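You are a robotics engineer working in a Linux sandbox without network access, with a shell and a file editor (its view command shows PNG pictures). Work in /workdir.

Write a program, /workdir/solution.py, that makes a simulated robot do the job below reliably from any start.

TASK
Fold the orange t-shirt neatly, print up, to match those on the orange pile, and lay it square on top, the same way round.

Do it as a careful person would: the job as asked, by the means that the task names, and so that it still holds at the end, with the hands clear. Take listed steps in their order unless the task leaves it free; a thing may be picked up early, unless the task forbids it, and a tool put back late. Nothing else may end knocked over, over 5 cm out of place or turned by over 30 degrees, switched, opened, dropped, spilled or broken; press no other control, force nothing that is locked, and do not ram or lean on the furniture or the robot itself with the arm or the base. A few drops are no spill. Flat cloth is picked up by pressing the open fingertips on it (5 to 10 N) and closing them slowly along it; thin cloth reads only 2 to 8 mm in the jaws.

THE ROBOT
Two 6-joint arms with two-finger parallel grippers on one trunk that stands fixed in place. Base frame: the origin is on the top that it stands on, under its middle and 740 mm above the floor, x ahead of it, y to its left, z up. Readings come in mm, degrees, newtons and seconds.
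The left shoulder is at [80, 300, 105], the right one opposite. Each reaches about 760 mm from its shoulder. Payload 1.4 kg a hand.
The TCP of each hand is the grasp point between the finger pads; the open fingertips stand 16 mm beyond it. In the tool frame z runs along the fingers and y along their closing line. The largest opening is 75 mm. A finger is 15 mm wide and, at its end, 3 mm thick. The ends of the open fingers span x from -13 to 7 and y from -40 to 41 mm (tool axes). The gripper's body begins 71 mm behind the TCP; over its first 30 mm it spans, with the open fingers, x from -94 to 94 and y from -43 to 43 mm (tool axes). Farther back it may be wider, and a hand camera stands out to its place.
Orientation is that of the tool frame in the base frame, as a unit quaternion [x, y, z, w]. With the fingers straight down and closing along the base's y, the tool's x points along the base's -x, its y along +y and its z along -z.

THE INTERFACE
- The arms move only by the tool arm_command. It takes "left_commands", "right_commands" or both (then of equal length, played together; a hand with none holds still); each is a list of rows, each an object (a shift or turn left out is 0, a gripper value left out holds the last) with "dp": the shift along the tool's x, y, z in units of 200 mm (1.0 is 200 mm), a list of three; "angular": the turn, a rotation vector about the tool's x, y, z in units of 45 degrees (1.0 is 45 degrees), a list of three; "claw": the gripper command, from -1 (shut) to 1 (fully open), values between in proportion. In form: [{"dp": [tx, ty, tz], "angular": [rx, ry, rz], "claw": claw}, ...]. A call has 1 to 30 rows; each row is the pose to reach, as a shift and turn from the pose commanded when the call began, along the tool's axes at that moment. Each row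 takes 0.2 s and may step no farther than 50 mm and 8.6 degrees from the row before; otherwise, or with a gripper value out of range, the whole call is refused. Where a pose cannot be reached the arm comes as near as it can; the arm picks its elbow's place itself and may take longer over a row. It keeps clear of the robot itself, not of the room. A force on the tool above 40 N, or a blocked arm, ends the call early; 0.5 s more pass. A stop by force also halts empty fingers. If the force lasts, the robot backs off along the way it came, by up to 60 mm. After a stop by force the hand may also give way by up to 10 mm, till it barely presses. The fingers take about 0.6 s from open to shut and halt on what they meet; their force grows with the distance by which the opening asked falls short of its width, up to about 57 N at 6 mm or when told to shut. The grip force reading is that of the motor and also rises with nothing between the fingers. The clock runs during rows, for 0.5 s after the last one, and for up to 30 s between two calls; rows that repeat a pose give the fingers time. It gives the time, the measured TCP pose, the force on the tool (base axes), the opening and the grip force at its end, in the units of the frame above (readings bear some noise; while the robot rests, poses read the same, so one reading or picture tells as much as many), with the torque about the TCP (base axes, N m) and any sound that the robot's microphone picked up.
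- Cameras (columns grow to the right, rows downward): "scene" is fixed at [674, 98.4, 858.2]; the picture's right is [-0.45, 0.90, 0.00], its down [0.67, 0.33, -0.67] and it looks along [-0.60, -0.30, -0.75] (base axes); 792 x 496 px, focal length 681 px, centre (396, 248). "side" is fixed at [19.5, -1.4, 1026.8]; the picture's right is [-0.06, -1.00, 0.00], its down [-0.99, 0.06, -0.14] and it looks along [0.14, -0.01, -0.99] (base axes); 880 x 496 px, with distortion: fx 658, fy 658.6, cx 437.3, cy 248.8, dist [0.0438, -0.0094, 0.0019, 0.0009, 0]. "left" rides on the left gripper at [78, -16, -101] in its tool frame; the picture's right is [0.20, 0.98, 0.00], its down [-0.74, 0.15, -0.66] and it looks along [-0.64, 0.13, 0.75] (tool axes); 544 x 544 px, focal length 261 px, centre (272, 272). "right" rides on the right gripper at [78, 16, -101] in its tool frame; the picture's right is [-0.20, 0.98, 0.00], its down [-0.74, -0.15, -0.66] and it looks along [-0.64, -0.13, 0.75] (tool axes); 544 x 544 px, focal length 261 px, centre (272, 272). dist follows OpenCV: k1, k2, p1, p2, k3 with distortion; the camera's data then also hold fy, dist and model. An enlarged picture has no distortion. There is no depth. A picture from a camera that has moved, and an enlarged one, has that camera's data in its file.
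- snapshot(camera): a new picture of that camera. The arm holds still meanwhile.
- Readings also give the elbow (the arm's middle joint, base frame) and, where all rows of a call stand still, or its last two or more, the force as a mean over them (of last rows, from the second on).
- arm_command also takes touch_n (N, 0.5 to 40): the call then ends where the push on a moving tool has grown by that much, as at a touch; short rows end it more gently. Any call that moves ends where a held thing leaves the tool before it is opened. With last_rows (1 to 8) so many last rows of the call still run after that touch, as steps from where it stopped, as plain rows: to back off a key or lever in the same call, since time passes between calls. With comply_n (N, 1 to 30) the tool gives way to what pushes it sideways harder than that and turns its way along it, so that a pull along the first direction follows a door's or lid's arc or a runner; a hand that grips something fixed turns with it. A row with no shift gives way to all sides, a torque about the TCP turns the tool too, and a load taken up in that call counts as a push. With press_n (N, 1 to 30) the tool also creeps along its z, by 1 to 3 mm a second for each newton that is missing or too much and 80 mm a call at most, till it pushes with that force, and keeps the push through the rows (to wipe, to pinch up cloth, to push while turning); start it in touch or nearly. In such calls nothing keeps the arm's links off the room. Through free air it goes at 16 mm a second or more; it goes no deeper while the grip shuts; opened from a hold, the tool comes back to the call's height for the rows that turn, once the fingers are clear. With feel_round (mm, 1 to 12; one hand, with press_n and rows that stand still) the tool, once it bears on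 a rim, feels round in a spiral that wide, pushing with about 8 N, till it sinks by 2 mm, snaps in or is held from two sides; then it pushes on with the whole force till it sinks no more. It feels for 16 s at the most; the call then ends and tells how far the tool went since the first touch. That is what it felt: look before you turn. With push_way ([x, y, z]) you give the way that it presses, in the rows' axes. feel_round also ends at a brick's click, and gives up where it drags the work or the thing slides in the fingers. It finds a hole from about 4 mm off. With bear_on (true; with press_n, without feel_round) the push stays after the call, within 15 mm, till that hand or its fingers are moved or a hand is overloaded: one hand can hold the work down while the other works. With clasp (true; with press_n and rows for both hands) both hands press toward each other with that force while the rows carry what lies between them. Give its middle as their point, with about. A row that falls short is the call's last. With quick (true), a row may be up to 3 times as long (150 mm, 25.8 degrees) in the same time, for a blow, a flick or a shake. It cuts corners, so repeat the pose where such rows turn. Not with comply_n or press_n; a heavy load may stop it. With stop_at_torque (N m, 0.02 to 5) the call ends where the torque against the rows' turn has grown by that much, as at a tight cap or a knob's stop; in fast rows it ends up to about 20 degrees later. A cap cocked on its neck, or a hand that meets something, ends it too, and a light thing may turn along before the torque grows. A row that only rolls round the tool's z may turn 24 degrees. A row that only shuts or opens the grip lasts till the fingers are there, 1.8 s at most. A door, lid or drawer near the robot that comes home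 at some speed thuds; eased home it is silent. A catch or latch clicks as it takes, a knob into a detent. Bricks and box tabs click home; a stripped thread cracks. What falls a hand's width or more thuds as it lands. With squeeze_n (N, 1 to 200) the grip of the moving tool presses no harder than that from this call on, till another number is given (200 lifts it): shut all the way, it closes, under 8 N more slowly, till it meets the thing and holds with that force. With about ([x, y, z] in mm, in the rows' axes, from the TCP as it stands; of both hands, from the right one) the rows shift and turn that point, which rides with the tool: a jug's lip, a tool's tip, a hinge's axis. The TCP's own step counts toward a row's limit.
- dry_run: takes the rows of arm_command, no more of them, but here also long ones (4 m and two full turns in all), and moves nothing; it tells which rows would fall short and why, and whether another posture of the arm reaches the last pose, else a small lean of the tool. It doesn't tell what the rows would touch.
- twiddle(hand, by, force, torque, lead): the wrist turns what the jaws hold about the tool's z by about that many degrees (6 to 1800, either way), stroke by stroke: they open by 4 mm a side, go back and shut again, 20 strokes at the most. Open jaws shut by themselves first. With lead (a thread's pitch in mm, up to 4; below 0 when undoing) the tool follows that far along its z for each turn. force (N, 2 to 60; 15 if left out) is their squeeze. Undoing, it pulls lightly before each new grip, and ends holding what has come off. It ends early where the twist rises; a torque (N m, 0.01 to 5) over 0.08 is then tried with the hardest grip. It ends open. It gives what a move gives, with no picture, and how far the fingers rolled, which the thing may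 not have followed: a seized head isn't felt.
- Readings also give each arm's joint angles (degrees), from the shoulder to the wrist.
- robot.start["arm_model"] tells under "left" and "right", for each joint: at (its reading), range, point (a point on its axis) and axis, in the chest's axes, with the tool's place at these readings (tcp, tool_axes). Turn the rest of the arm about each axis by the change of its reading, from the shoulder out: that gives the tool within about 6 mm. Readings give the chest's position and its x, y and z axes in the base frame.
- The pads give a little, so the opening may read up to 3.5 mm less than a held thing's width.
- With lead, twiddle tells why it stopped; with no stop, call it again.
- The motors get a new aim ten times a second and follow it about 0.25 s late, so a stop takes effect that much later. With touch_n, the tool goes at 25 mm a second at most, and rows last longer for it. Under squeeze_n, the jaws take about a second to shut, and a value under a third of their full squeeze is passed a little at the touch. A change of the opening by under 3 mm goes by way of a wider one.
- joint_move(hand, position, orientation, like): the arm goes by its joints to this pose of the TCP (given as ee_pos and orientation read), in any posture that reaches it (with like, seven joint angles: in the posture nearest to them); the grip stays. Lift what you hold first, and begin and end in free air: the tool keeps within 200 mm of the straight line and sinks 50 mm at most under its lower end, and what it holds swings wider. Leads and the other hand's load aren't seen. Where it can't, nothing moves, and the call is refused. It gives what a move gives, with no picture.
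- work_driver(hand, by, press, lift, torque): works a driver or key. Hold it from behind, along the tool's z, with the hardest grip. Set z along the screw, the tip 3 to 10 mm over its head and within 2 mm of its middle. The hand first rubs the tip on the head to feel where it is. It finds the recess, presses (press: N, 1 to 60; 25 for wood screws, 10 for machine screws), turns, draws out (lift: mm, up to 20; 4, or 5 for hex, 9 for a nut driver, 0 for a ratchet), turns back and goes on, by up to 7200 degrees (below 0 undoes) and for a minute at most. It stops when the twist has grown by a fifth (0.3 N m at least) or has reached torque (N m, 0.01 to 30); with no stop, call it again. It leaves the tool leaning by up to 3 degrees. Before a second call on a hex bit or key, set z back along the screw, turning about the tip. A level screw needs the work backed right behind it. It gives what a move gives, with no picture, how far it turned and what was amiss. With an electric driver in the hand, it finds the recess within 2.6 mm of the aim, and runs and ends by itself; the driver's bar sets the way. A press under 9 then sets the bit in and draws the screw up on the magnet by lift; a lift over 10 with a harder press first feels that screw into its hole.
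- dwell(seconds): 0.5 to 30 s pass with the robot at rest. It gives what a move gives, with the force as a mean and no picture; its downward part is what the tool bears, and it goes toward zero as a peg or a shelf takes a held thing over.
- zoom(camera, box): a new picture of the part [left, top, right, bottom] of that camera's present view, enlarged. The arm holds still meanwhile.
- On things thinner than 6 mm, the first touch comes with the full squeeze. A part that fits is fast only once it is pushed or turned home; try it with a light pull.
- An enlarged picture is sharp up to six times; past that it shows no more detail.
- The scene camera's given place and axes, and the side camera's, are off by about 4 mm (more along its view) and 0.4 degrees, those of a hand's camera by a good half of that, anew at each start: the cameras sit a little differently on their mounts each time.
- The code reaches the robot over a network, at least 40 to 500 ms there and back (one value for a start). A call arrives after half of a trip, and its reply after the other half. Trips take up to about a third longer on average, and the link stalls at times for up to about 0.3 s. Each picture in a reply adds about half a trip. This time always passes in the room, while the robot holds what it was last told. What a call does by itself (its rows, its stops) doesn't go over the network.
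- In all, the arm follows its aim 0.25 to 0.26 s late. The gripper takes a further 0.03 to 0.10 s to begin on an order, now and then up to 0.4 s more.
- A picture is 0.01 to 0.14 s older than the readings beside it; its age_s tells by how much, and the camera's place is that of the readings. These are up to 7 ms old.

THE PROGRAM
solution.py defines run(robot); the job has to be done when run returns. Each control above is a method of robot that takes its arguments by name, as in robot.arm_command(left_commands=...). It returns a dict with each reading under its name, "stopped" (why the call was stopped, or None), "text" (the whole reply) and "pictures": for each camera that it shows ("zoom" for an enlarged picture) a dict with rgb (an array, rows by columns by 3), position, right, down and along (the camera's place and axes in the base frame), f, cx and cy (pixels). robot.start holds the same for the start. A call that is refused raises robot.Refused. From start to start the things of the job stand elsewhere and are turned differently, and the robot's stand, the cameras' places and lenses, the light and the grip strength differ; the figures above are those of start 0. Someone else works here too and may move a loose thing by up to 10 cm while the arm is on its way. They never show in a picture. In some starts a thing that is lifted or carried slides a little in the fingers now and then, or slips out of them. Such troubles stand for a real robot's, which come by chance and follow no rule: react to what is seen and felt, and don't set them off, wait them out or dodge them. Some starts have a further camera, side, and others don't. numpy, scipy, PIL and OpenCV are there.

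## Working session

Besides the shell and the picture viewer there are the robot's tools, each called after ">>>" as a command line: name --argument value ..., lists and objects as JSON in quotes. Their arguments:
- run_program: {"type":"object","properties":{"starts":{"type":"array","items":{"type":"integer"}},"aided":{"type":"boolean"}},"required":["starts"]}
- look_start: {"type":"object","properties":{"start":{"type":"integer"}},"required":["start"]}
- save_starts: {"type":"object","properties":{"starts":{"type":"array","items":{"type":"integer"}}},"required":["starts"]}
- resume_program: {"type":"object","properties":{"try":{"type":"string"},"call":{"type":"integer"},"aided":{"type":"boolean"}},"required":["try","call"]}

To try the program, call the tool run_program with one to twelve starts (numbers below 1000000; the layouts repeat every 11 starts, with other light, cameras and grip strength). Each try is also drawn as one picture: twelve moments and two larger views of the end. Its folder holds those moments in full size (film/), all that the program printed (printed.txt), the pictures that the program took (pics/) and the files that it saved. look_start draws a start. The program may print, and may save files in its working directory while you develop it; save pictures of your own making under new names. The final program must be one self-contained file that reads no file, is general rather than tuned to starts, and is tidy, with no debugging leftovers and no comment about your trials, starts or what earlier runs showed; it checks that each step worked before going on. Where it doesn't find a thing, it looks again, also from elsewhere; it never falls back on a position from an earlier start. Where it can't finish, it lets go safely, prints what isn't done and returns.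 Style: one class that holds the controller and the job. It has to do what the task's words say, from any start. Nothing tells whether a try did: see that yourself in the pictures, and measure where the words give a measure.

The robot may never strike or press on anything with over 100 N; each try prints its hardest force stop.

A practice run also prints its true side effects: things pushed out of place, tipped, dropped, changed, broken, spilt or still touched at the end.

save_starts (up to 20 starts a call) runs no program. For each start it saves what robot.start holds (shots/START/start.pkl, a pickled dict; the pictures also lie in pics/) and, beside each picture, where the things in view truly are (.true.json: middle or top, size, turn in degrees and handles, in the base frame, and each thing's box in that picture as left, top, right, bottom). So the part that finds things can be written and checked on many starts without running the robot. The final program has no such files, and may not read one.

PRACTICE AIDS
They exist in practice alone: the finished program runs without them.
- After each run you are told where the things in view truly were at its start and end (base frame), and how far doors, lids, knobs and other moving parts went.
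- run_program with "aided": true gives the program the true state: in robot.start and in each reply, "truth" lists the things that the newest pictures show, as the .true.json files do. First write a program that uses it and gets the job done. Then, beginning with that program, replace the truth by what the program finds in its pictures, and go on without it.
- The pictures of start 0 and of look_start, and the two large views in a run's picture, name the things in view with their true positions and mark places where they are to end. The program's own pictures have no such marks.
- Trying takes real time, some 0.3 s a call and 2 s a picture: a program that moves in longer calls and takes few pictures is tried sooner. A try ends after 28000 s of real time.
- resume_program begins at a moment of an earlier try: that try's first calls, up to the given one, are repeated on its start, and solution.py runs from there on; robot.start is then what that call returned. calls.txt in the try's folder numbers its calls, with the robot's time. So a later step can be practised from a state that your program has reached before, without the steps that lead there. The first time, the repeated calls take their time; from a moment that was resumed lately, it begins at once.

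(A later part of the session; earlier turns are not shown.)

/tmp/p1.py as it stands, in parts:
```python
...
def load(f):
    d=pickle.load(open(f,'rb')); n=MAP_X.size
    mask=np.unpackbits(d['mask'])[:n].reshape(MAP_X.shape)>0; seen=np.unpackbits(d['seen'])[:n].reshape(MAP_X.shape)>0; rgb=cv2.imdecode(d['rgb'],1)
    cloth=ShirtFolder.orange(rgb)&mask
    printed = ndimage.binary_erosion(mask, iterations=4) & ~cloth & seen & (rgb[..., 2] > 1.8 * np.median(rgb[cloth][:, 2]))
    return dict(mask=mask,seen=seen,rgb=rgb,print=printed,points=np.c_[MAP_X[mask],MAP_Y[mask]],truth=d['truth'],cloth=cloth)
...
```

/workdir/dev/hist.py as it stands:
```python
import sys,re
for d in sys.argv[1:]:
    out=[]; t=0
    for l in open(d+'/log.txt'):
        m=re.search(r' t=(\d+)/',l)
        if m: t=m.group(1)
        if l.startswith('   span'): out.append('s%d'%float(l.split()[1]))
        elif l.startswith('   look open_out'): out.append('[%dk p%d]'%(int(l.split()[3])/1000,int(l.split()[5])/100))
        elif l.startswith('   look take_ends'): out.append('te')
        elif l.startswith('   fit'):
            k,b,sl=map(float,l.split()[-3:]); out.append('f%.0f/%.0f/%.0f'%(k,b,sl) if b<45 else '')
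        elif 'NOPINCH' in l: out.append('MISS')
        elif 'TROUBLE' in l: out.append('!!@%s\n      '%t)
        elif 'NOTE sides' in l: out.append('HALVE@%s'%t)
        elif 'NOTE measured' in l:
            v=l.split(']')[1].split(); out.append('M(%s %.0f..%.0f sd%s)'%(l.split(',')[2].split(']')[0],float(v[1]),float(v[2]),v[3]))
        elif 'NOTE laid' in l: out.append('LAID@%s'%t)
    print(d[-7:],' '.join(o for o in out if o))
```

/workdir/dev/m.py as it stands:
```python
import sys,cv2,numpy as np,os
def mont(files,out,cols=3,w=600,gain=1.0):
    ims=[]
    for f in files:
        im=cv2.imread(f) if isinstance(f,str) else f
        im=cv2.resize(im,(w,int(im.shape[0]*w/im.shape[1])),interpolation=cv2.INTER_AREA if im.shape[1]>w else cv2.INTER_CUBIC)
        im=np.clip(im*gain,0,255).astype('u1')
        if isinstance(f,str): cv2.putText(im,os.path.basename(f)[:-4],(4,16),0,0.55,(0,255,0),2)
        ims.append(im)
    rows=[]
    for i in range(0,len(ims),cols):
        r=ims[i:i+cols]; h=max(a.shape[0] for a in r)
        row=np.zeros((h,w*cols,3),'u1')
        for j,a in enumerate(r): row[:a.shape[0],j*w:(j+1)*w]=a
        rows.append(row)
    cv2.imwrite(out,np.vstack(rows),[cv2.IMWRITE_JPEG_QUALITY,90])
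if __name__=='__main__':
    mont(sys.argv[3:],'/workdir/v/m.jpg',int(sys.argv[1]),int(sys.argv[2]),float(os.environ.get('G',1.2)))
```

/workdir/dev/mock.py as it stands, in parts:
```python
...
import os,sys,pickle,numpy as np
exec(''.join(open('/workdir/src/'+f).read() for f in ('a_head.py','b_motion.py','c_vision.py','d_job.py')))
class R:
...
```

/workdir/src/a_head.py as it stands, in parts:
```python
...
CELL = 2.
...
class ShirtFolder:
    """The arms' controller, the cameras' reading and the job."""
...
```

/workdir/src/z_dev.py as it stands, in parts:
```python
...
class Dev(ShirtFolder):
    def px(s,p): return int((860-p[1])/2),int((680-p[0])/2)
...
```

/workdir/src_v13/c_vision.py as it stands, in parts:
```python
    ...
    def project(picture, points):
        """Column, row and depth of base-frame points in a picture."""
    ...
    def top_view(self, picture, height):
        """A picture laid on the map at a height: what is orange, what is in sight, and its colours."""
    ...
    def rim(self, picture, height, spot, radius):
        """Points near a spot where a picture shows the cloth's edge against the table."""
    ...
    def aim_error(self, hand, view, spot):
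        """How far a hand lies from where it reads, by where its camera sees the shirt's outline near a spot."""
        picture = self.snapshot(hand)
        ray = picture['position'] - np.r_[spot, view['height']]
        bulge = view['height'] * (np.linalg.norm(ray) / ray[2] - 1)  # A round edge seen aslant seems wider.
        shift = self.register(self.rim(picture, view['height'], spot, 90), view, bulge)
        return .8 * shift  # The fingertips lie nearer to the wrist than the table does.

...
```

View /workdir/runs/038_start56/film.png

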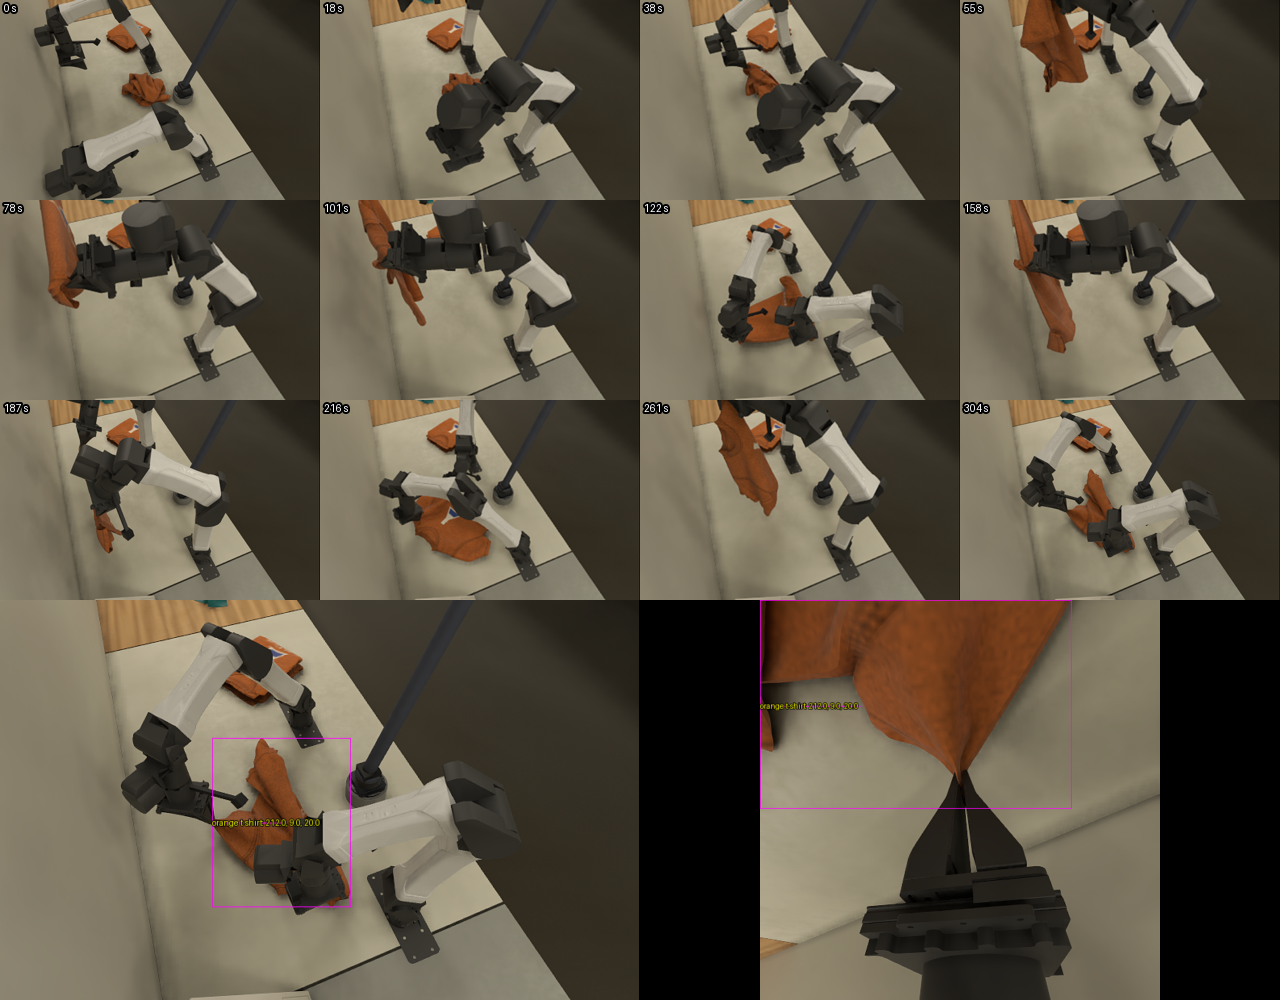

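```bash
cd /workdir && python3 - <<'E'
import json,cv2,numpy as np
exec(''.join(open('/workdir/src/'+f).read() for f in ('a_head.py','b_motion.py','c_vision.py','d_job.py')))
ims=[]
for cam,n in (('side','008'),('scene','009')):
    p=json.load(open(f'runs/038_start56/pics/{n}_{cam}.json')); im=cv2.imread(f'runs/038_start56/pics/{n}_{cam}.png')
    print({k:v for k,v in p.items() if k!='rgb'})
    im=cv2.resize(im,None,fx=2,fy=2)
    for y,c in((350,(0,0,255)),(368,(0,255,0))):
      for z in(0,150,275):
        P=np.array([[x,y,z] for x in range(100,551,50)],float); u,v,_=ShirtFolder.project(p,P)
        for a,b in zip(u,v): cv2.circle(im,(int(2*a),int(2*b)),3,c,-1)
        cv2.putText(im,f'{y},{z}',(int(2*u[5]),int(2*v[5])),0,.5,c,1)
    ims.append(cv2.resize(im,(1500,int(1500*im.shape[0]/im.shape[1]))))
cv2.imwrite('v/m.jpg',np.vstack(ims))
E
```

```text
{'position': [-9.7, 21.0, 1014.6], 'right': [0.0874, -0.9962, 0.0], 'down': [-0.9743, -0.0855, -0.2082], 'along': [0.2074, 0.0182, -0.9781], 'f': 658.0, 'cx': 437.3, 'cy': 248.8, 'fy': 658.6, 'dist': [0.0438, -0.0094, 0.0019, 0.0009, 0], 'model': 'radial', 'age_s': 0.051}
{'position': [320.9, 518.3, 834.7], 'right': [-0.9281, 0.3723, 0.0], 'down': [0.3038, 0.7574, -0.578], 'along': [-0.2152, -0.5364, -0.816], 'f': 513.6, 'cx': 396.0, 'cy': 248.0, 'age_s': 0.076}
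```

View /workdir/v/m.jpg

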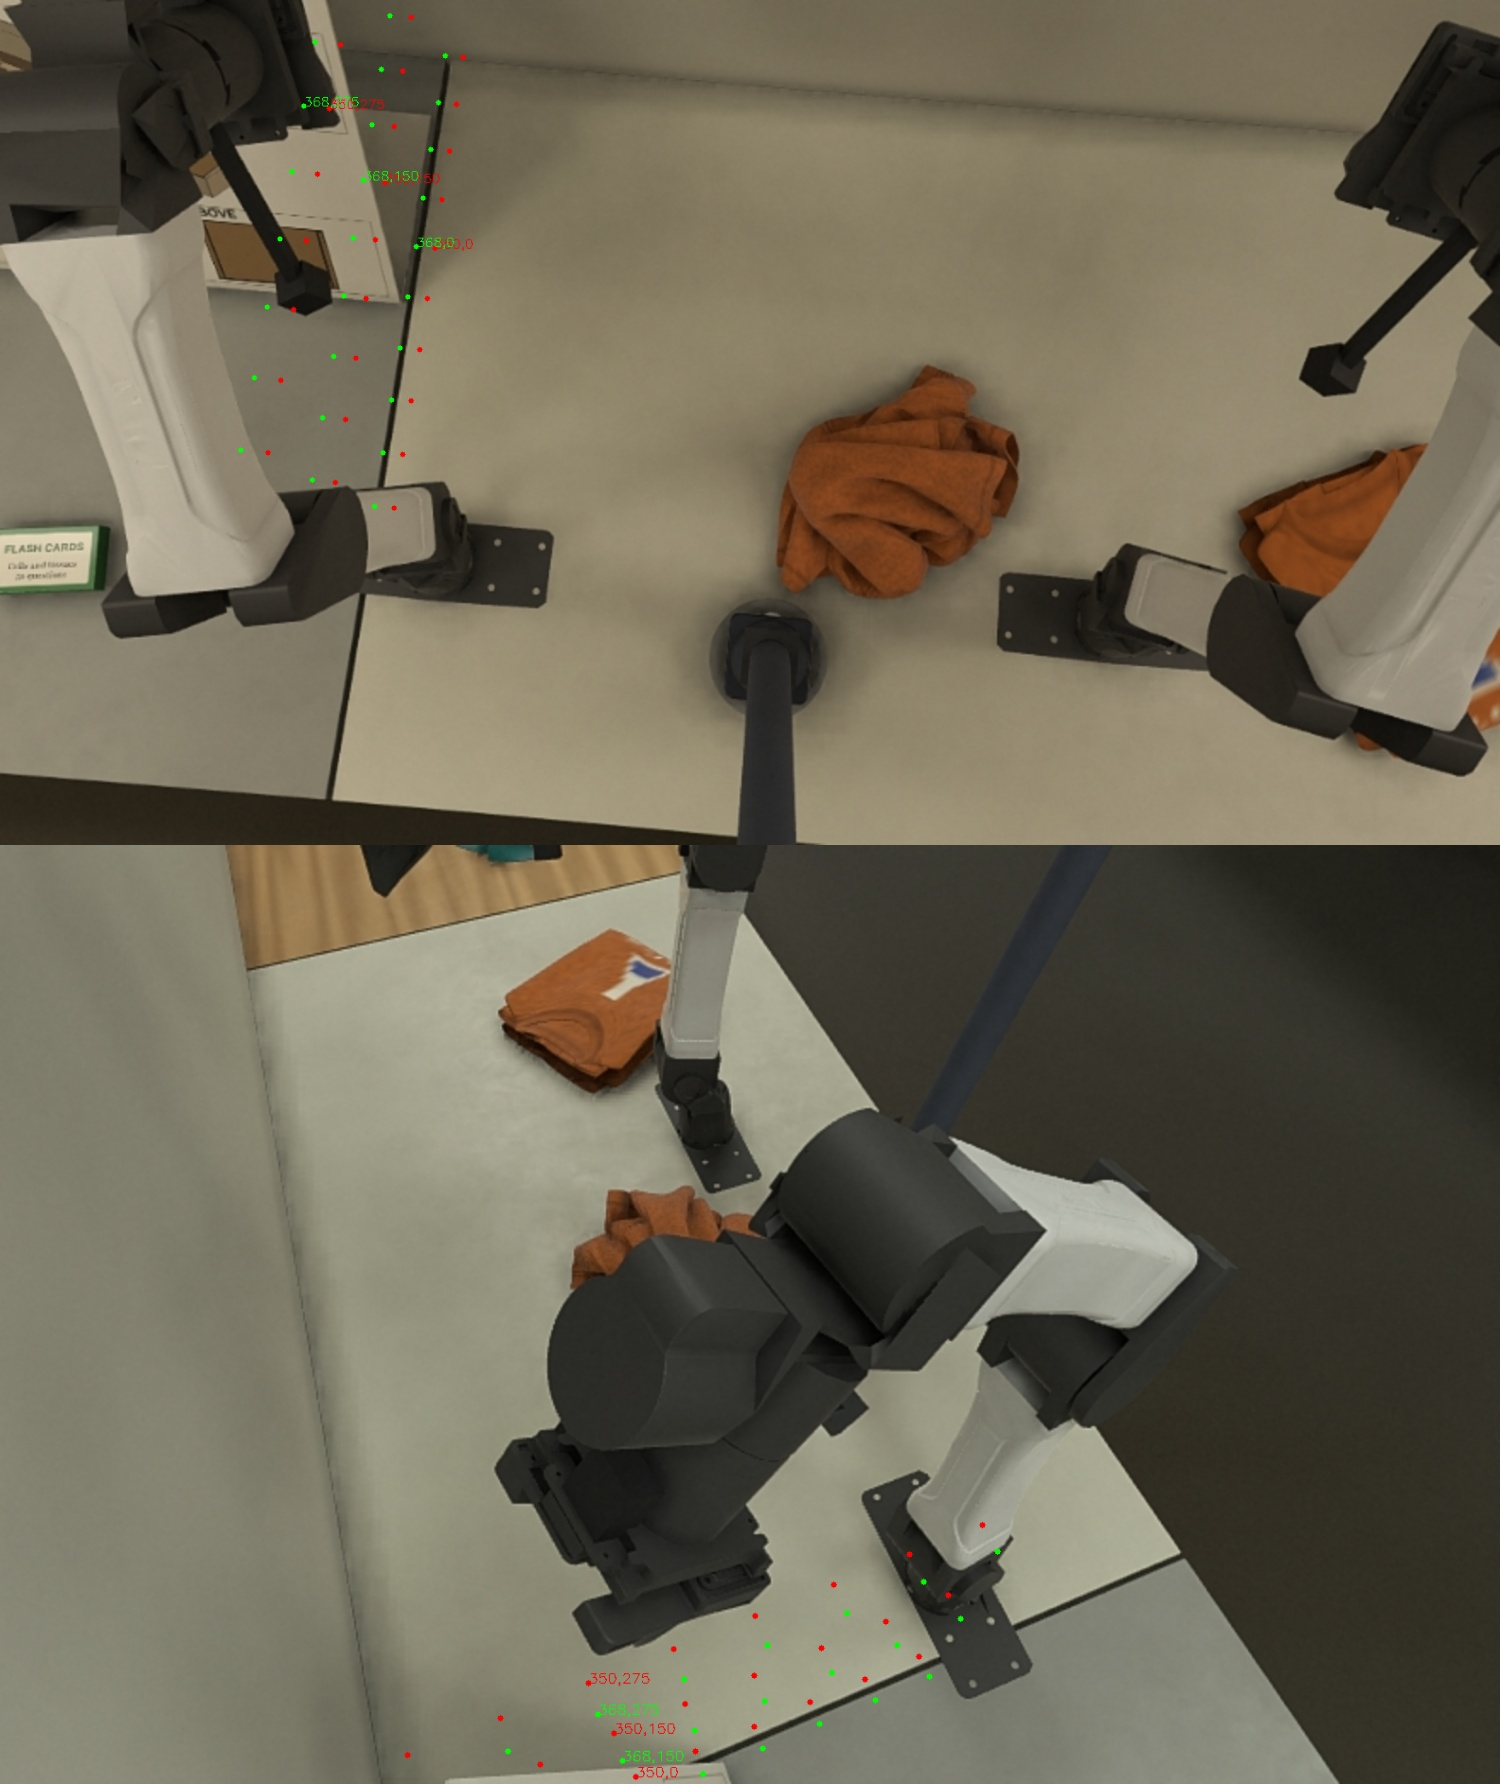

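```bash
cd /workdir && cat > dev/floor.py <<'E'
import sys,re,numpy as np
rows=[];F=[]
for d in sys.argv[1:]:
    L=open(d+'/log.txt').read().split('\n'); st=[]
    for i,l in enumerate(L):
        if l.startswith('   floor') and 'None' not in l:
            fl=float(l.split()[1]); 
            def P(l):
                m=re.search(r'([lr])\[(-?\d+), (-?\d+), (-?\d+)\] F\[(-?\d+), (-?\d+), (-?\d+)',l); p=np.array(m.groups()[1:],float); return np.hypot(p[0]-60,abs(p[1])-300),p[2],p[5]
            r,z,fz=P(L[i-1]); seq=[]; j=i+1
            while 'push/push' in L[j]: seq.append(P(L[j])); j+=1
            lean=int(re.search(r'lean (-?\d+)',[x for x in L[:i] if x.startswith('   push')][-1]).group(1)) if any('lean' in x and x.startswith('   push') for x in L[:i]) else 0
            st.append((r,fl,fz)); rows.append((d,r,fl,z,seq[:-1],lean))
    if len(st)>2:
        a=np.array(st); k=np.polyfit(a[:,0],a[:,1],1); print(d[5:],'slope/100mm %.1f'%(k[0]*100),'sd %.1f'%np.std(a[:,1]-np.polyval(k,a[:,0])),[(int(r),int(f)) for r,f,_ in sorted(st)])
for d,r,fl,z,seq,lean in rows:
    if '038' in d:
        h=fl+13; out=[]
        for k,(rr,zz,fz) in enumerate(seq):
            out.append('%d:%+d/%+d%s'%(rr,h-fl,zz-z,'!' if fz>5 else ''))
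            if k: h=max(h+.5*(fl+7+(z-fl)-zz),fl+9)
        print(d[-2:],'floor %d'%fl,' '.join(out))
E
python3 dev/floor.py runs/03[68]_start*
```

```text
036_start35 slope/100mm 0.1 sd 1.2 [(180, 1), (262, 1), (281, 1), (301, 4), (406, 3), (439, 2), (444, 0)]
036_start36 slope/100mm 2.6 sd 2.9 [(215, 4), (233, 2), (238, 0), (271, -1), (425, 1), (446, 8), (447, 9)]
036_start37 slope/100mm 1.2 sd 0.9 [(192, 0), (309, 0), (314, 1), (407, 3), (419, 2), (445, 1)]
036_start38 slope/100mm 0.5 sd 2.6 [(204, 1), (287, 4), (324, 0), (330, 1), (353, 2), (371, 8), (393, 0), (443, 2)]
036_start39 slope/100mm -1.1 sd 2.3 [(265, 3), (320, 4), (327, 5), (329, -1), (373, 5), (436, 3), (449, 1), (454, 0)]
036_start41 slope/100mm -0.5 sd 1.7 [(183, 3), (268, 5), (309, 1), (333, 0), (387, 2), (404, 3), (419, 1)]
036_start42 slope/100mm 0.3 sd 1.6 [(220, 4), (255, 2), (259, 0), (404, 1), (425, 5), (436, 3)]
036_start43 slope/100mm -1.5 sd 4.2 [(273, 7), (294, -1), (352, 2), (355, 10), (408, 0), (432, 2)]
036_start44 slope/100mm 0.2 sd 2.1 [(205, 7), (217, 4), (253, 0), (322, 2), (393, 5), (409, 6), (423, 3)]
038_start53 slope/100mm 0.6 sd 1.4 [(241, 4), (260, 0), (290, 3), (426, 2), (448, 5), (465, 3)]
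038_start54 slope/100mm -2.2 sd 3.9 [(244, 7), (267, 9), (285, -1), (356, 11), (377, 2), (404, 1), (442, 2), (444, 2)]
038_start55 slope/100mm 0.9 sd 1.8 [(214, 5), (273, 1), (318, 2), (393, 5), (414, 6), (414, 3)]
038_start59 slope/100mm 0.2 sd 1.3 [(241, 3), (274, 0), (333, 1), (394, 2), (411, 3), (435, 1)]
038_start61 slope/100mm 0.0 sd 5.0 [(325, 4), (345, -1), (399, 11), (440, 0)]
038_start62 slope/100mm -1.6 sd 2.1 [(222, 7), (233, 5), (271, 0), (313, 4), (402, 3), (427, 0), (428, 1), (453, 2)]
038_start63 slope/100mm -1.1 sd 1.4 [(255, 2), (267, 4), (313, 1), (364, 0), (416, 3), (424, 2), (451, 0), (453, 0), (453, 0)]
53 floor 4 239:+12/+4 238:+12/+12 239:+10/+10 245:+9/+9 255:+9/+10
53 floor 5 449:+13/+11 408:+13/+7 372:+13/+9 341:+12/+13 308:+9/+10 278:+9/+10 254:+9/+11
53 floor 3 284:+13/+4 263:+13/+11 252:+11/+12 240:+9/+12 234:+9/+12 235:+9/+11 241:+9/+10
53 floor 2 426:+13/+11 391:+13/+8 358:+12/+9 328:+11/+10 299:+10/+9 276:+9/+9 256:+9/+9
53 floor 0 254:+13/+2 246:+13/+13 237:+10/+11 232:+9/+10 233:+9/+11 240:+9/+10 249:+9/+10
53 floor 3 467:+13/+15 428:+13/+8 394:+12/+10 360:+11/+11
54 floor 11 357:+13/+6 329:+13/+9 310:+12/+10 293:+10/+11 280:+9/+13! 273:+9/+13
54 floor 7 243:+13/+4 246:+13/+13 250:+10/+16! 264:+9/+17! 279:+9/+17!
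54 floor 2 453:+13/+15 416:+13/+4 395:+14/+8 373:+14/+9 353:+13/+10 337:+11/+10 323:+10/+8
54 floor 2 374:+13/+6 347:+13/+9 325:+12/+7 304:+12/+9 287:+11/+9 274:+10/+8 267:+9/+8
54 floor 2 447:+13/+15 409:+13/+5 391:+14/+8 367:+13/+10
54 floor 1 405:+13/+10 373:+13/+9 349:+12/+9 321:+11/+9 301:+10/+10 281:+9/+11
54 floor -1 284:+13/+6 265:+13/+9 251:+12/+10 237:+10/+9 231:+9/+9
54 floor 9 268:+12/+7 252:+12/+12 247:+10/+9
55 floor 5 214:+13/+5 221:+13/+15 227:+9/+16! 237:+9/+17!
55 floor 6 417:+12/+13 379:+12/+8 349:+12/+8 322:+11/+10 299:+10/+9 279:+9/+9 262:+9/+10
55 floor 1 269:+13/+4 257:+13/+13 249:+10/+11 245:+9/+11! 249:+9/+11 257:+9/+11
55 floor 5 393:+13/+13 381:+13/+8 352:+12/+8 320:+12/+9 292:+11/+9 267:+10/+8 247:+9/+8
55 floor 2 314:+13/+3 292:+13/+10 272:+11/+9 256:+10/+9 243:+9/+8 236:+9/+9 237:+9/+7
55 floor 3 417:+13/+12 381:+13/+5 355:+14/+9
59 floor 2 392:+13/+8 359:+13/+8 329:+12/+8 305:+12/+10 285:+10/+11 266:+9/+11 252:+9/+9
59 floor 0 269:+13/+4 258:+13/+14 252:+9/+12 247:+9/+10 253:+9/+11 260:+9/+11
59 floor 3 236:+12/+3 241:+12/+6 252:+13/+9
59 floor 3 411:+13/+12 415:+13/+5 386:+14/+8 355:+13/+8 326:+13/+9 300:+12/+9 277:+11/+9
59 floor 1 329:+13/+4 304:+13/+9 282:+12/+11 266:+10/+9 254:+9/+8 250:+9/+8
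59 floor 1 437:+13/+13 405:+13/+7 385:+13/+8
61 floor 4 320:+12/+5 302:+12/+10 290:+11/+11 286:+9/+13 283:+9/+14 286:+9/+16 292:+9/+16!
61 floor 0 443:+13/+13 410:+13/+5 388:+14/+8 366:+13/+10 346:+12/+10 326:+10/+9
61 floor -1 342:+13/+8 320:+13/+8 307:+12/+9 295:+11/+9 289:+10/+9
61 floor 11 398:+13/+9 369:+13/+12 337:+10/+12 309:+9/+12 286:+9/+13 263:+9/+12
62 floor 5 234:+13/+4 237:+13/+8 243:+12/+8
62 floor 0 431:+13/+14 389:+13/+6 359:+13/+9 332:+12/+13 309:+9/+13 287:+9/+12! 264:+9/+8
62 floor 0 267:+13/+4 255:+13/+13 247:+10/+13 242:+9/+10 245:+9/+9 255:+9/+9
62 floor 7 222:+12/+4 227:+12/+9 236:+11/+9
62 floor 3 402:+13/+13 410:+13/+7 383:+13/+8 354:+12/+7 325:+12/+8 301:+12/+9 281:+11/+10 266:+9/+10!
62 floor 4 311:+13/+5 285:+13/+10 265:+11/+9 253:+10/+10 246:+9/+7 248:+9/+6
62 floor 2 452:+13/+3 423:+13/+4 399:+14/+7
62 floor 1 433:+13/+13 394:+13/+6 370:+13/+8
63 floor 4 266:+12/+4 249:+12/+12 238:+10/+12 230:+9/+9 229:+9/+8
63 floor 2 250:+13/+4 247:+13/+12 250:+10/+15 260:+9/+17! 275:+9/+18!
63 floor 0 455:+13/+15 438:+13/+6
63 floor 0 455:+13/+11 442:+13/+3
63 floor 0 457:+13/+13 418:+13/+4 391:+14/+7 364:+14/+9 342:+13/+10
63 floor 0 360:+13/+5 338:+13/+7 323:+13/+8 310:+12/+9 302:+11/+9
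63 floor 3 414:+13/+8 382:+13/+7 359:+13/+10 332:+11/+9 308:+10/+8 284:+10/+7
63 floor 1 308:+13/+4 288:+13/+10 273:+11/+9 263:+10/+9 259:+9/+8
63 floor 2 421:+13/+4 391:+13/+9 362:+12/+11 336:+10/+12 311:+9/+12 289:+9/+13
```

```bash
cd /workdir && ls runs/038_start58/a*.jpg runs/038_start60/v*.png; cat > dev/ta.py <<'E'
import sys,pickle,numpy as np,cv2
exec(''.join(open('/workdir/src/'+f).read() for f in ('a_head.py','b_motion.py','c_vision.py','d_job.py')))
out=[]
for f in sys.argv[1:]:
    d=pickle.load(open(f,'rb')); s=ShirtFolder.__new__(ShirtFolder); s.pose=lambda h:d['pose'][h]; s.snapshot=lambda c:d['p']
    m=d['mask']; H=10
    view={'height':H,'outside':CELL*(ndimage.distance_transform_edt(~m)-ndimage.distance_transform_edt(m))}
    e=s.aim_error(d['hand'],view,d['spot']); rim=s.rim(d['p'],H,d['spot'],90); _,_,rgb=s.top_view(d['p'],H)
    im=cv2.resize(np.ascontiguousarray(rgb[...,::-1]),None,fx=3,fy=3); px=lambda p:(int((860-p[1])*1.5),int((680-p[0])*1.5))
    cs=cv2.findContours(cv2.resize(m.astype('u1'),None,fx=3,fy=3),0,1)[0]; cv2.drawContours(im,cs,-1,(0,255,0),1)
    for p in rim: cv2.circle(im,px(p),1,(255,0,0),-1); cv2.circle(im,px(p+e/.8),0,(0,255,255),-1)
    cv2.circle(im,px(d['spot']),4,(255,255,255),1); c=px(d['spot']); im=cv2.copyMakeBorder(im,220,220,220,220,0)[c[1]:c[1]+440,c[0]:c[0]+440].copy()
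    cv2.putText(im,'%s %s'%(f[-16:-4],np.int_(e)),(3,14),0,.5,(0,255,255),1); out.append(im)
n=4; out+=[out[0]*0]*(-len(out)%n)
cv2.imwrite('/workdir/v/m.jpg',np.vstack([np.hstack(out[i:i+n]) for i in range(0,len(out),n)]))
E
python3 dev/ta.py runs/038_start58/a*.pkl runs/038_start61/a*.pkl
```

```text
runs/038_start58/a074.jpg
runs/038_start58/a075.jpg
runs/038_start58/a145.jpg
runs/038_start58/a146.jpg
runs/038_start58/a167.jpg
runs/038_start58/a168.jpg
runs/038_start60/v015_open_out.png
runs/038_start60/v027_take_ends.png
runs/038_start60/v037_open_out.png
runs/038_start60/v052_open_out.png
runs/038_start60/v067_open_out.png
runs/038_start60/v081_open_out.png
runs/038_start60/v096_open_out.png
runs/038_start60/v109_open_out.png
runs/038_start60/v124_open_out.png
runs/038_start60/v135_open_out.png
runs/038_start60/v144_open_out.png
```

View /workdir/v/m.jpg

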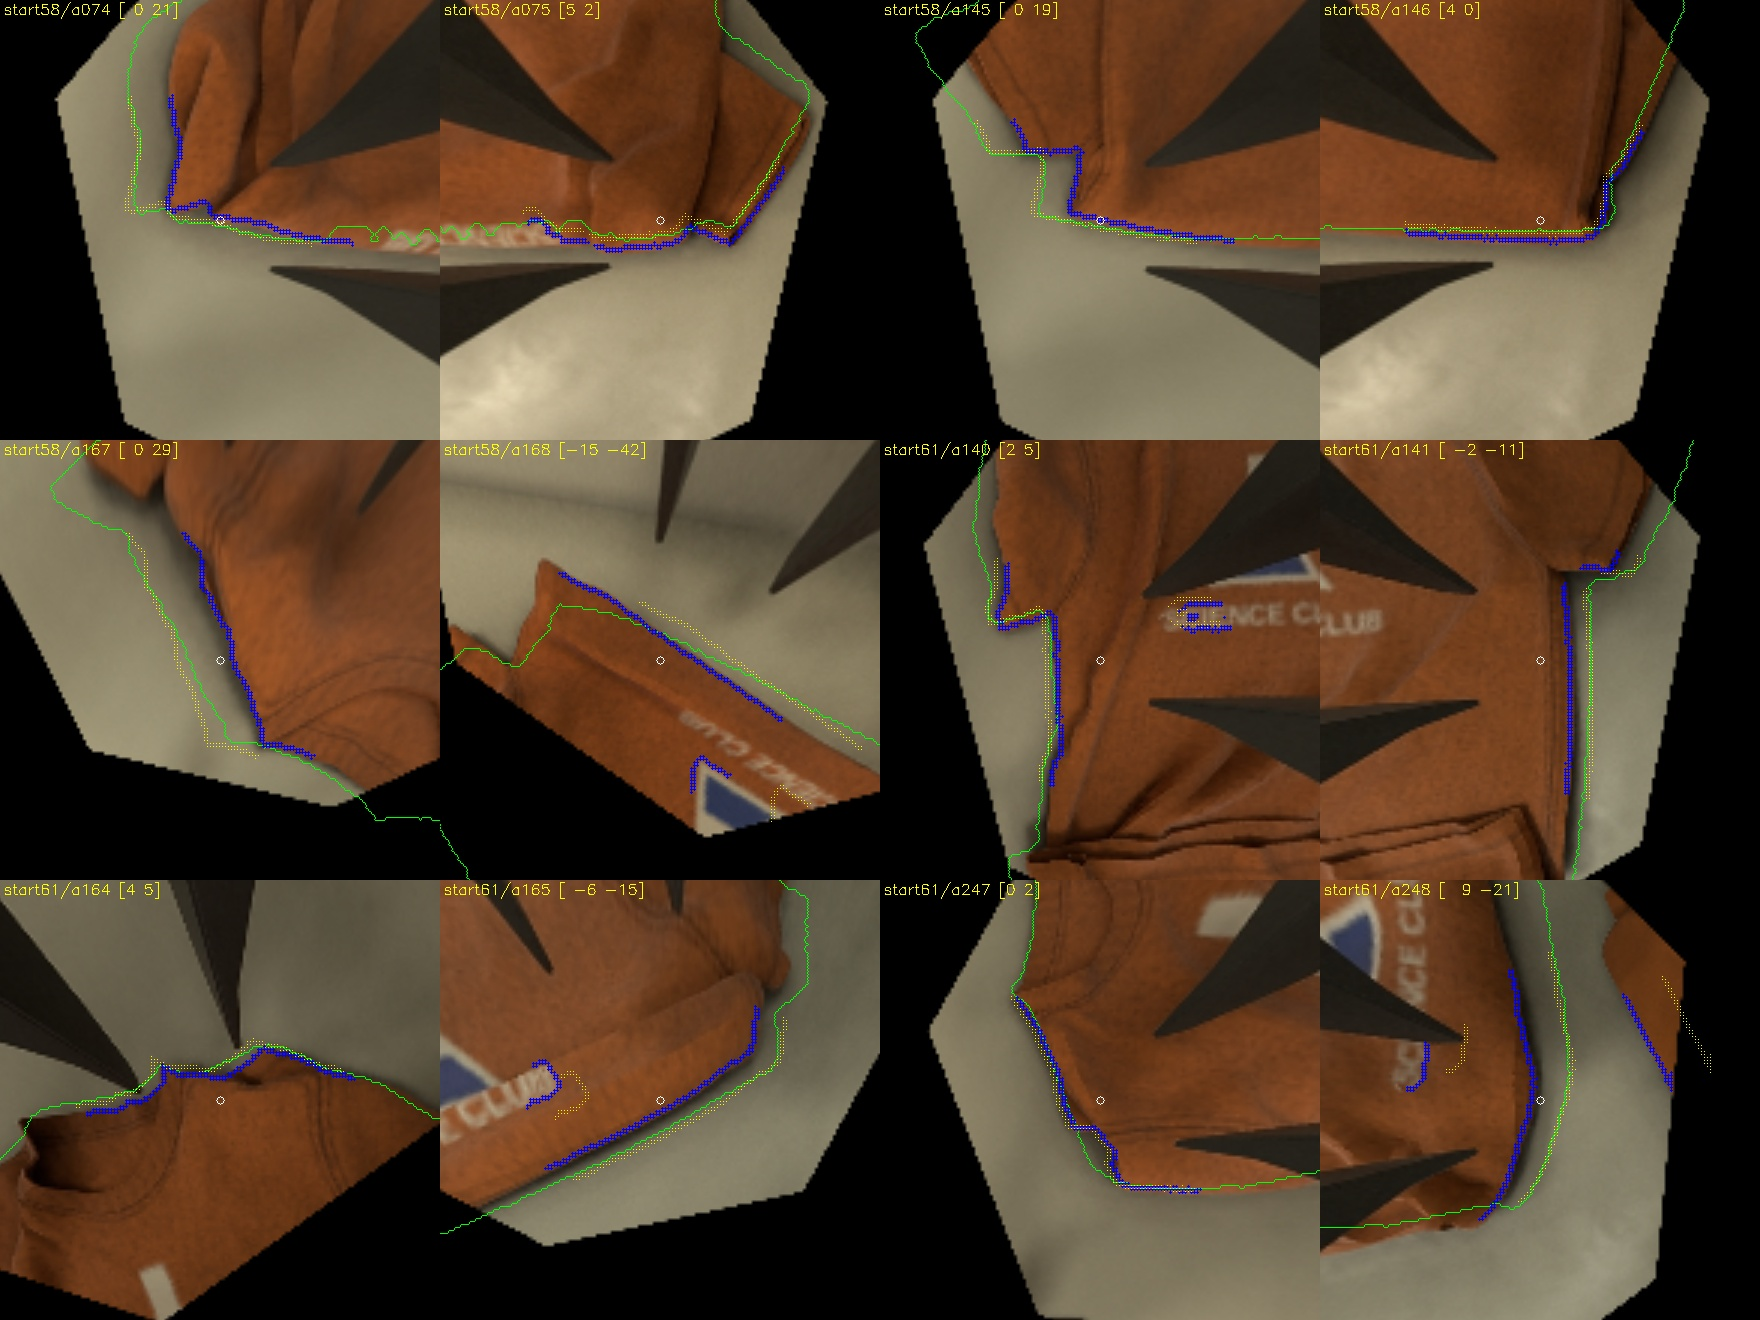

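```bash
cd /workdir && python3 dev/m.py 5 390 runs/038_start60/v0{37,52,67,81,96}_open_out.png runs/038_start60/v1*_open_out.png runs/038_start58/v0[56]*_open_out.png runs/038_start62/v0[456]*_open_out.png runs/038_start61/v0[89]*_open_out.png; python3 dev/hist.py runs/03[67]_start* | grep -oE "start[0-9]+|f[0-9]+/[0-9]+/[0-9]+ (HALVE@[0-9]+ )?s[0-9]+ M\( *[-0-9.]+ [0-9]+" | tr '\n' ' ' | sed 's/start/\n/g'
```

```text
33 
34 f78/20/68 HALVE@101 s310 M( 200.8 214 f54/21/68 HALVE@353 s322 M( 201.5 218 
35 f32/8/39 s315 M( -23.5 221 
36 f37/11/16 s298 M( -23.3 221 
37 f18/14/31 HALVE@168 s325 M( 206.1 226 
38 f84/12/56 s309 M( -20.5 194 f54/10/23 s302 M( -19.0 214 
39 f37/13/57 s290 M( -28.1 231 
40 f44/10/24 HALVE@145 s313 M( 203.3 204 f40/12/37 HALVE@293 s323 M( 204.3 197 
41 f35/12/40 s308 M( -23.5 224 
42 f36/14/38 s311 M( -15.1 213 
43 f45/14/45 s310 M( -21.3 220 
44 f19/24/53 HALVE@309 s302 M( 203.0 220 
20 f35/12/26 s309 M( -18.6 224 
33 f24/19/44 s328 M( -25.8 212 
34 
38 f86/23/42 s303 M( -23.0 200 f45/20/56 s303 M( -24.5 217 
40 f48/21/37 s292 M( -25.3 212 
43 f37/15/32 s314 M( -24.0 230 
45 f53/13/48 s303 M( -23.3 226 
46 f49/13/40 s315 M( -23.2 231 
47 f92/22/36 HALVE@100 s320 M( 203.9 216 
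48 f43/17/41 HALVE@168 s319 M( 207.7 230 
50 f42/14/22 s305 M( -24.3 216 
52 f45/9/36 s308 M( -23.5 222 
```

View /workdir/v/m.jpg

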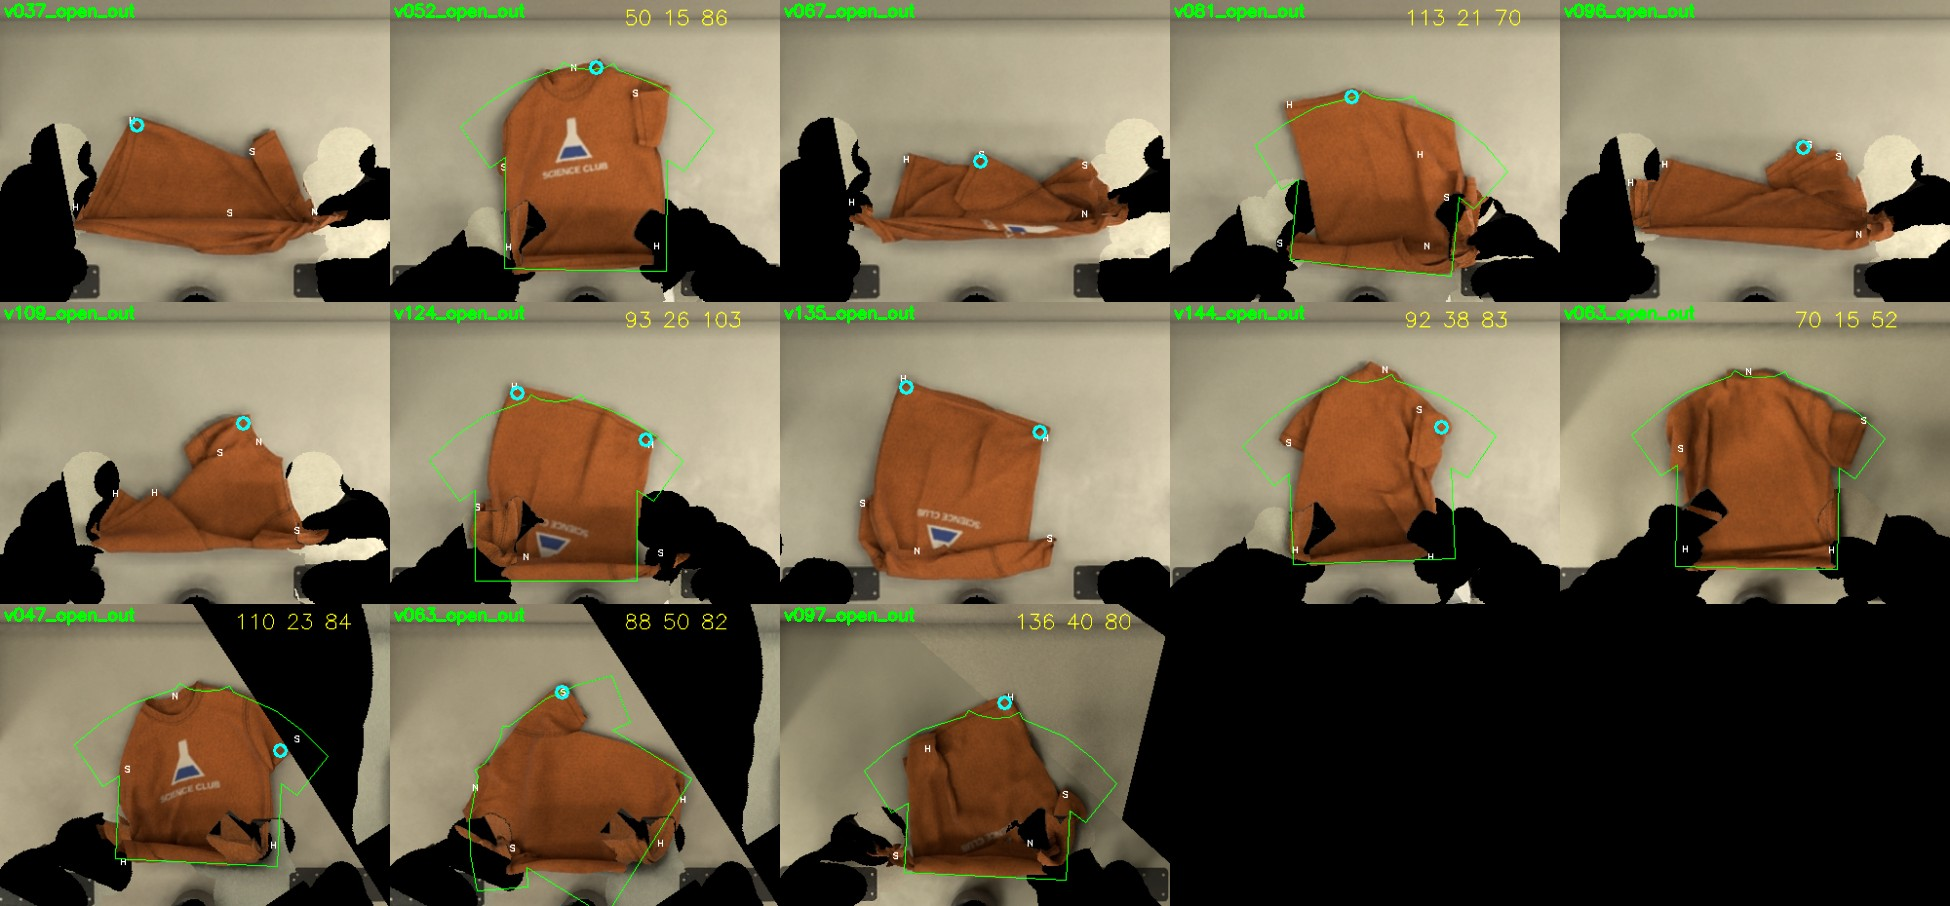

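```bash
cd /workdir && cat > dev/dn.py <<'E'
import sys,re,ast,numpy as np
for d in sys.argv[1:]:
    L=open(d+'/log.txt').read().split('\n'); Ts=[]; span=None; fit=None; pend=None
    for i,l in enumerate(L):
        if l.startswith('   T [['):
            m=re.search(r'T (\[\[.*?\]\]) (\[.*?\])',l); Ts.append((np.array(ast.literal_eval(m.group(1))),np.array(ast.literal_eval(m.group(2)))))
        elif l.startswith('   span'): span=float(l.split()[1])
        elif 'lay_across/lay_down' in l: hands=re.findall(r'[lr](\[.*?\])',l)
        elif l.startswith('   fit'):
            m=re.search(r'(\[.*?\]) (\S+) (\S+) (\S+)',l); fit=(ast.literal_eval(m.group(1)),float(m.group(2)),span,Ts[-1],hands)
        elif 'NOTE fold' in l:
            pend='span %d slack %d lie %s neck0 %d hem0 %s hands %s | neck1 %d hem1 %s fold x %d'%(fit[2],fit[1],np.int_(fit[0]),fit[3][1][0],fit[3][0][:2,0],[ast.literal_eval(h)[0] for h in fit[4]],Ts[-1][1][0],Ts[-1][0][:2,0],ast.literal_eval(re.search(r'(\[.*?\])',l).group(1))[0]-float(l.split()[-1]))
            half=Ts[-1][1][0]-(ast.literal_eval(re.search(r'(\[.*?\])',l).group(1))[0]-float(l.split()[-1]))
        elif 'NOTE measured' in l and pend:
            m=re.search(r'(\[.*?\]) (\S+) (\S+) (\S+)',l); print(d[5:8]+d[-2:],pend,'neck-fold %d'%half,'->',m.group(2),m.group(3)); pend=None
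E
python3 dev/dn.py runs/03[678]_start*; python3 dev/hist.py runs/03[678]_start* | grep -oE "start[0-9]+|s3[0-9]+ \[[0-9]+k p[0-9]+\] f[0-9]+/[0-9]+/[0-9]+" | tr '\n' ' ' | sed 's/start/\n/g'
```

```text
03635 span 354 slack 31 lie [535 -13 179] neck0 529 hem0 [146 133] hands [117, 119] | neck1 545 hem1 [563 557] fold x 314 neck-fold 230 -> -22.5 220.8
03636 span 352 slack 36 lie [534  -1 180] neck0 527 hem0 [157 140] hands [117, 119] | neck1 550 hem1 [563 547] fold x 317 neck-fold 232 -> -17.7 220.9
03638 span 308 slack 83 lie [496 -36 175] neck0 493 hem0 [151 126] hands [115, 119] | neck1 475 hem1 [514 525] fold x 276 neck-fold 198 -> -57.5 193.6
03638 span 345 slack 54 lie [512   6 180] neck0 507 hem0 [136 130] hands [114, 115] | neck1 518 hem1 [530 519] fold x 297 neck-fold 220 -> -28.9 214.4
03639 span 353 slack 36 lie [526  -3 180] neck0 521 hem0 [130 148] hands [121, 121] | neck1 538 hem1 [535 536] fold x 301 neck-fold 236 -> -16.1 231.3
03641 span 364 slack 35 lie [540   9 180] neck0 530 hem0 [139 135] hands [125, 123] | neck1 548 hem1 [555 560] fold x 317 neck-fold 230 -> -23.6 223.7
03642 span 354 slack 36 lie [516  28 180] neck0 509 hem0 [121 129] hands [118, 121] | neck1 514 hem1 [510 521] fold x 289 neck-fold 224 -> -21.3 212.7
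03643 span 349 slack 45 lie [519  -4 179] neck0 512 hem0 [140 139] hands [118, 114] | neck1 525 hem1 [525 544] fold x 295 neck-fold 229 -> -23.2 220.0
03720 span 354 slack 34 lie [516   9 179] neck0 516 hem0 [119 148] hands [118, 117] | neck1 510 hem1 [497 534] fold x 274 neck-fold 235 -> -23.1 223.7
03733 span 352 slack 24 lie [525   0 182] neck0 473 hem0 [132 124] hands [104, 106] | neck1 463 hem1 [479 473] fold x 266 neck-fold 196 -> -22.1 212.1
03738 span 342 slack 85 lie [494   0 183] neck0 489 hem0 [146 121] hands [114, 117] | neck1 464 hem1 [523 491] fold x 265 neck-fold 198 -> -41.0 200.5
03738 span 347 slack 45 lie [520 -12 178] neck0 514 hem0 [152 124] hands [114, 116] | neck1 485 hem1 [510 489] fold x 256 neck-fold 228 -> -25.8 216.8
03740 span 357 slack 48 lie [509  -3 181] neck0 512 hem0 [120 145] hands [122, 120] | neck1 504 hem1 [496 505] fold x 269 neck-fold 234 -> -23.2 212.3
03743 span 348 slack 37 lie [530  -6 180] neck0 533 hem0 [147 142] hands [115, 114] | neck1 550 hem1 [540 539] fold x 308 neck-fold 241 -> -21.5 229.7
03745 span 347 slack 53 lie [509 -30 178] neck0 506 hem0 [147 123] hands [114, 115] | neck1 502 hem1 [516 500] fold x 263 neck-fold 238 -> -17.0 226.4
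03746 span 352 slack 48 lie [520   1 180] neck0 515 hem0 [132 139] hands [115, 117] | neck1 523 hem1 [520 534] fold x 289 neck-fold 233 -> -13.4 231.0
03750 span 344 slack 42 lie [527 -33 177] neck0 523 hem0 [134 145] hands [119, 117] | neck1 533 hem1 [518 546] fold x 296 neck-fold 236 -> -23.3 215.6
03752 span 352 slack 45 lie [516   0 180] neck0 519 hem0 [145 125] hands [120, 117] | neck1 521 hem1 [529 528] fold x 284 neck-fold 236 -> -17.9 222.2
03853 span 354 slack 31 lie [542 -16 178] neck0 534 hem0 [144 138] hands [119, 120] | neck1 551 hem1 [546 552] fold x 315 neck-fold 235 -> -18.2 228.1
03854 span 345 slack 33 lie [530 -11 180] neck0 523 hem0 [159 133] hands [118, 115] | neck1 536 hem1 [550 534] fold x 299 neck-fold 236 -> -17.1 225.5
03858 span 329 slack 69 lie [497 -10 179] neck0 497 hem0 [132 133] hands [115, 115] | neck1 478 hem1 [488 495] fold x 261 neck-fold 216 -> -37.7 199.5
03858 span 359 slack 41 lie [533 -18 179] neck0 520 hem0 [143 146] hands [121, 124] | neck1 503 hem1 [488 499] fold x 264 neck-fold 239 -> -21.2 235.6
03859 span 366 slack 39 lie [539 -14 179] neck0 514 hem0 [145 159] hands [128, 127] | neck1 510 hem1 [522 518] fold x 302 neck-fold 207 -> -19.2 220.3
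03862 span 356 slack 37 lie [531  13 179] neck0 519 hem0 [138 146] hands [122, 122] | neck1 533 hem1 [523 536] fold x 301 neck-fold 231 -> -19.8 227.5
03863 span 355 slack 35 lie [528  -9 180] neck0 520 hem0 [144 124] hands [119, 118] | neck1 535 hem1 [531 525] fold x 299 neck-fold 235 -> -21.2 229.8

33 s326 [127k p0] f24/23/54 s345 [111k p6] f16/22/105 
34 s347 [121k p10] f78/20/68 s319 [134k p10] f54/21/68 
35 s354 [142k p0] f32/8/39 
36 s352 [153k p0] f37/11/16 
37 s357 [150k p12] f18/14/31 
38 s308 [125k p0] f84/12/56 s362 [72k p0] f252/28/40 s345 [148k p0] f54/10/23 
39 s353 [135k p0] f37/13/57 
40 s351 [140k p10] f44/10/24 s357 [144k p10] f40/12/37 
41 s364 [147k p0] f35/12/40 
42 s354 [143k p0] f36/14/38 
43 s349 [130k p0] f45/14/45 
44 s344 [128k p9] f19/24/53 
20 s354 [149k p0] f35/12/26 
33 s352 [127k p0] f24/19/44 
34 s332 [93k p9] f121/34/117 s330 [113k p0] f96/22/76 s354 [124k p10] f69/15/84 s317 [123k p0] f60/26/77 
38 s342 [129k p0] f86/23/42 s347 [136k p0] f45/20/56 
40 s357 [134k p0] f48/21/37 
43 s348 [135k p0] f37/15/32 
45 s347 [140k p0] f53/13/48 
46 s393 [92k p0] f195/42/87 s352 [140k p0] f49/13/40 
47 s324 [126k p11] f92/22/36 
48 s363 [147k p13] f43/17/41 
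50 s344 [143k p0] f42/14/22 
52 s352 [146k p0] f45/9/36 
53 s354 [151k p0] f31/20/29 
54 s345 [154k p0] f33/16/27 
55 s371 [130k p11] f33/14/36 
56 s358 [140k p11] f79/13/33 
57 s355 [147k p10] f45/22/51 
58 s329 [121k p0] f70/15/52 s359 [147k p0] f41/10/40 
59 s378 [122k p11] f138/40/68 s366 [144k p0] f40/8/16 
60 s328 [123k p11] f50/15/86 s378 [119k p0] f113/21/70 s355 [117k p7] f93/26/103 s307 [104k p0] f92/38/83 
61 s367 [102k p1] f136/40/80 s366 [140k p11] f65/16/38 
62 s316 [106k p9] f110/23/84 s356 [141k p0] f38/19/49 
63 s355 [147k p0] f36/10/32 
64 s349 [142k p13] f55/11/58 
```

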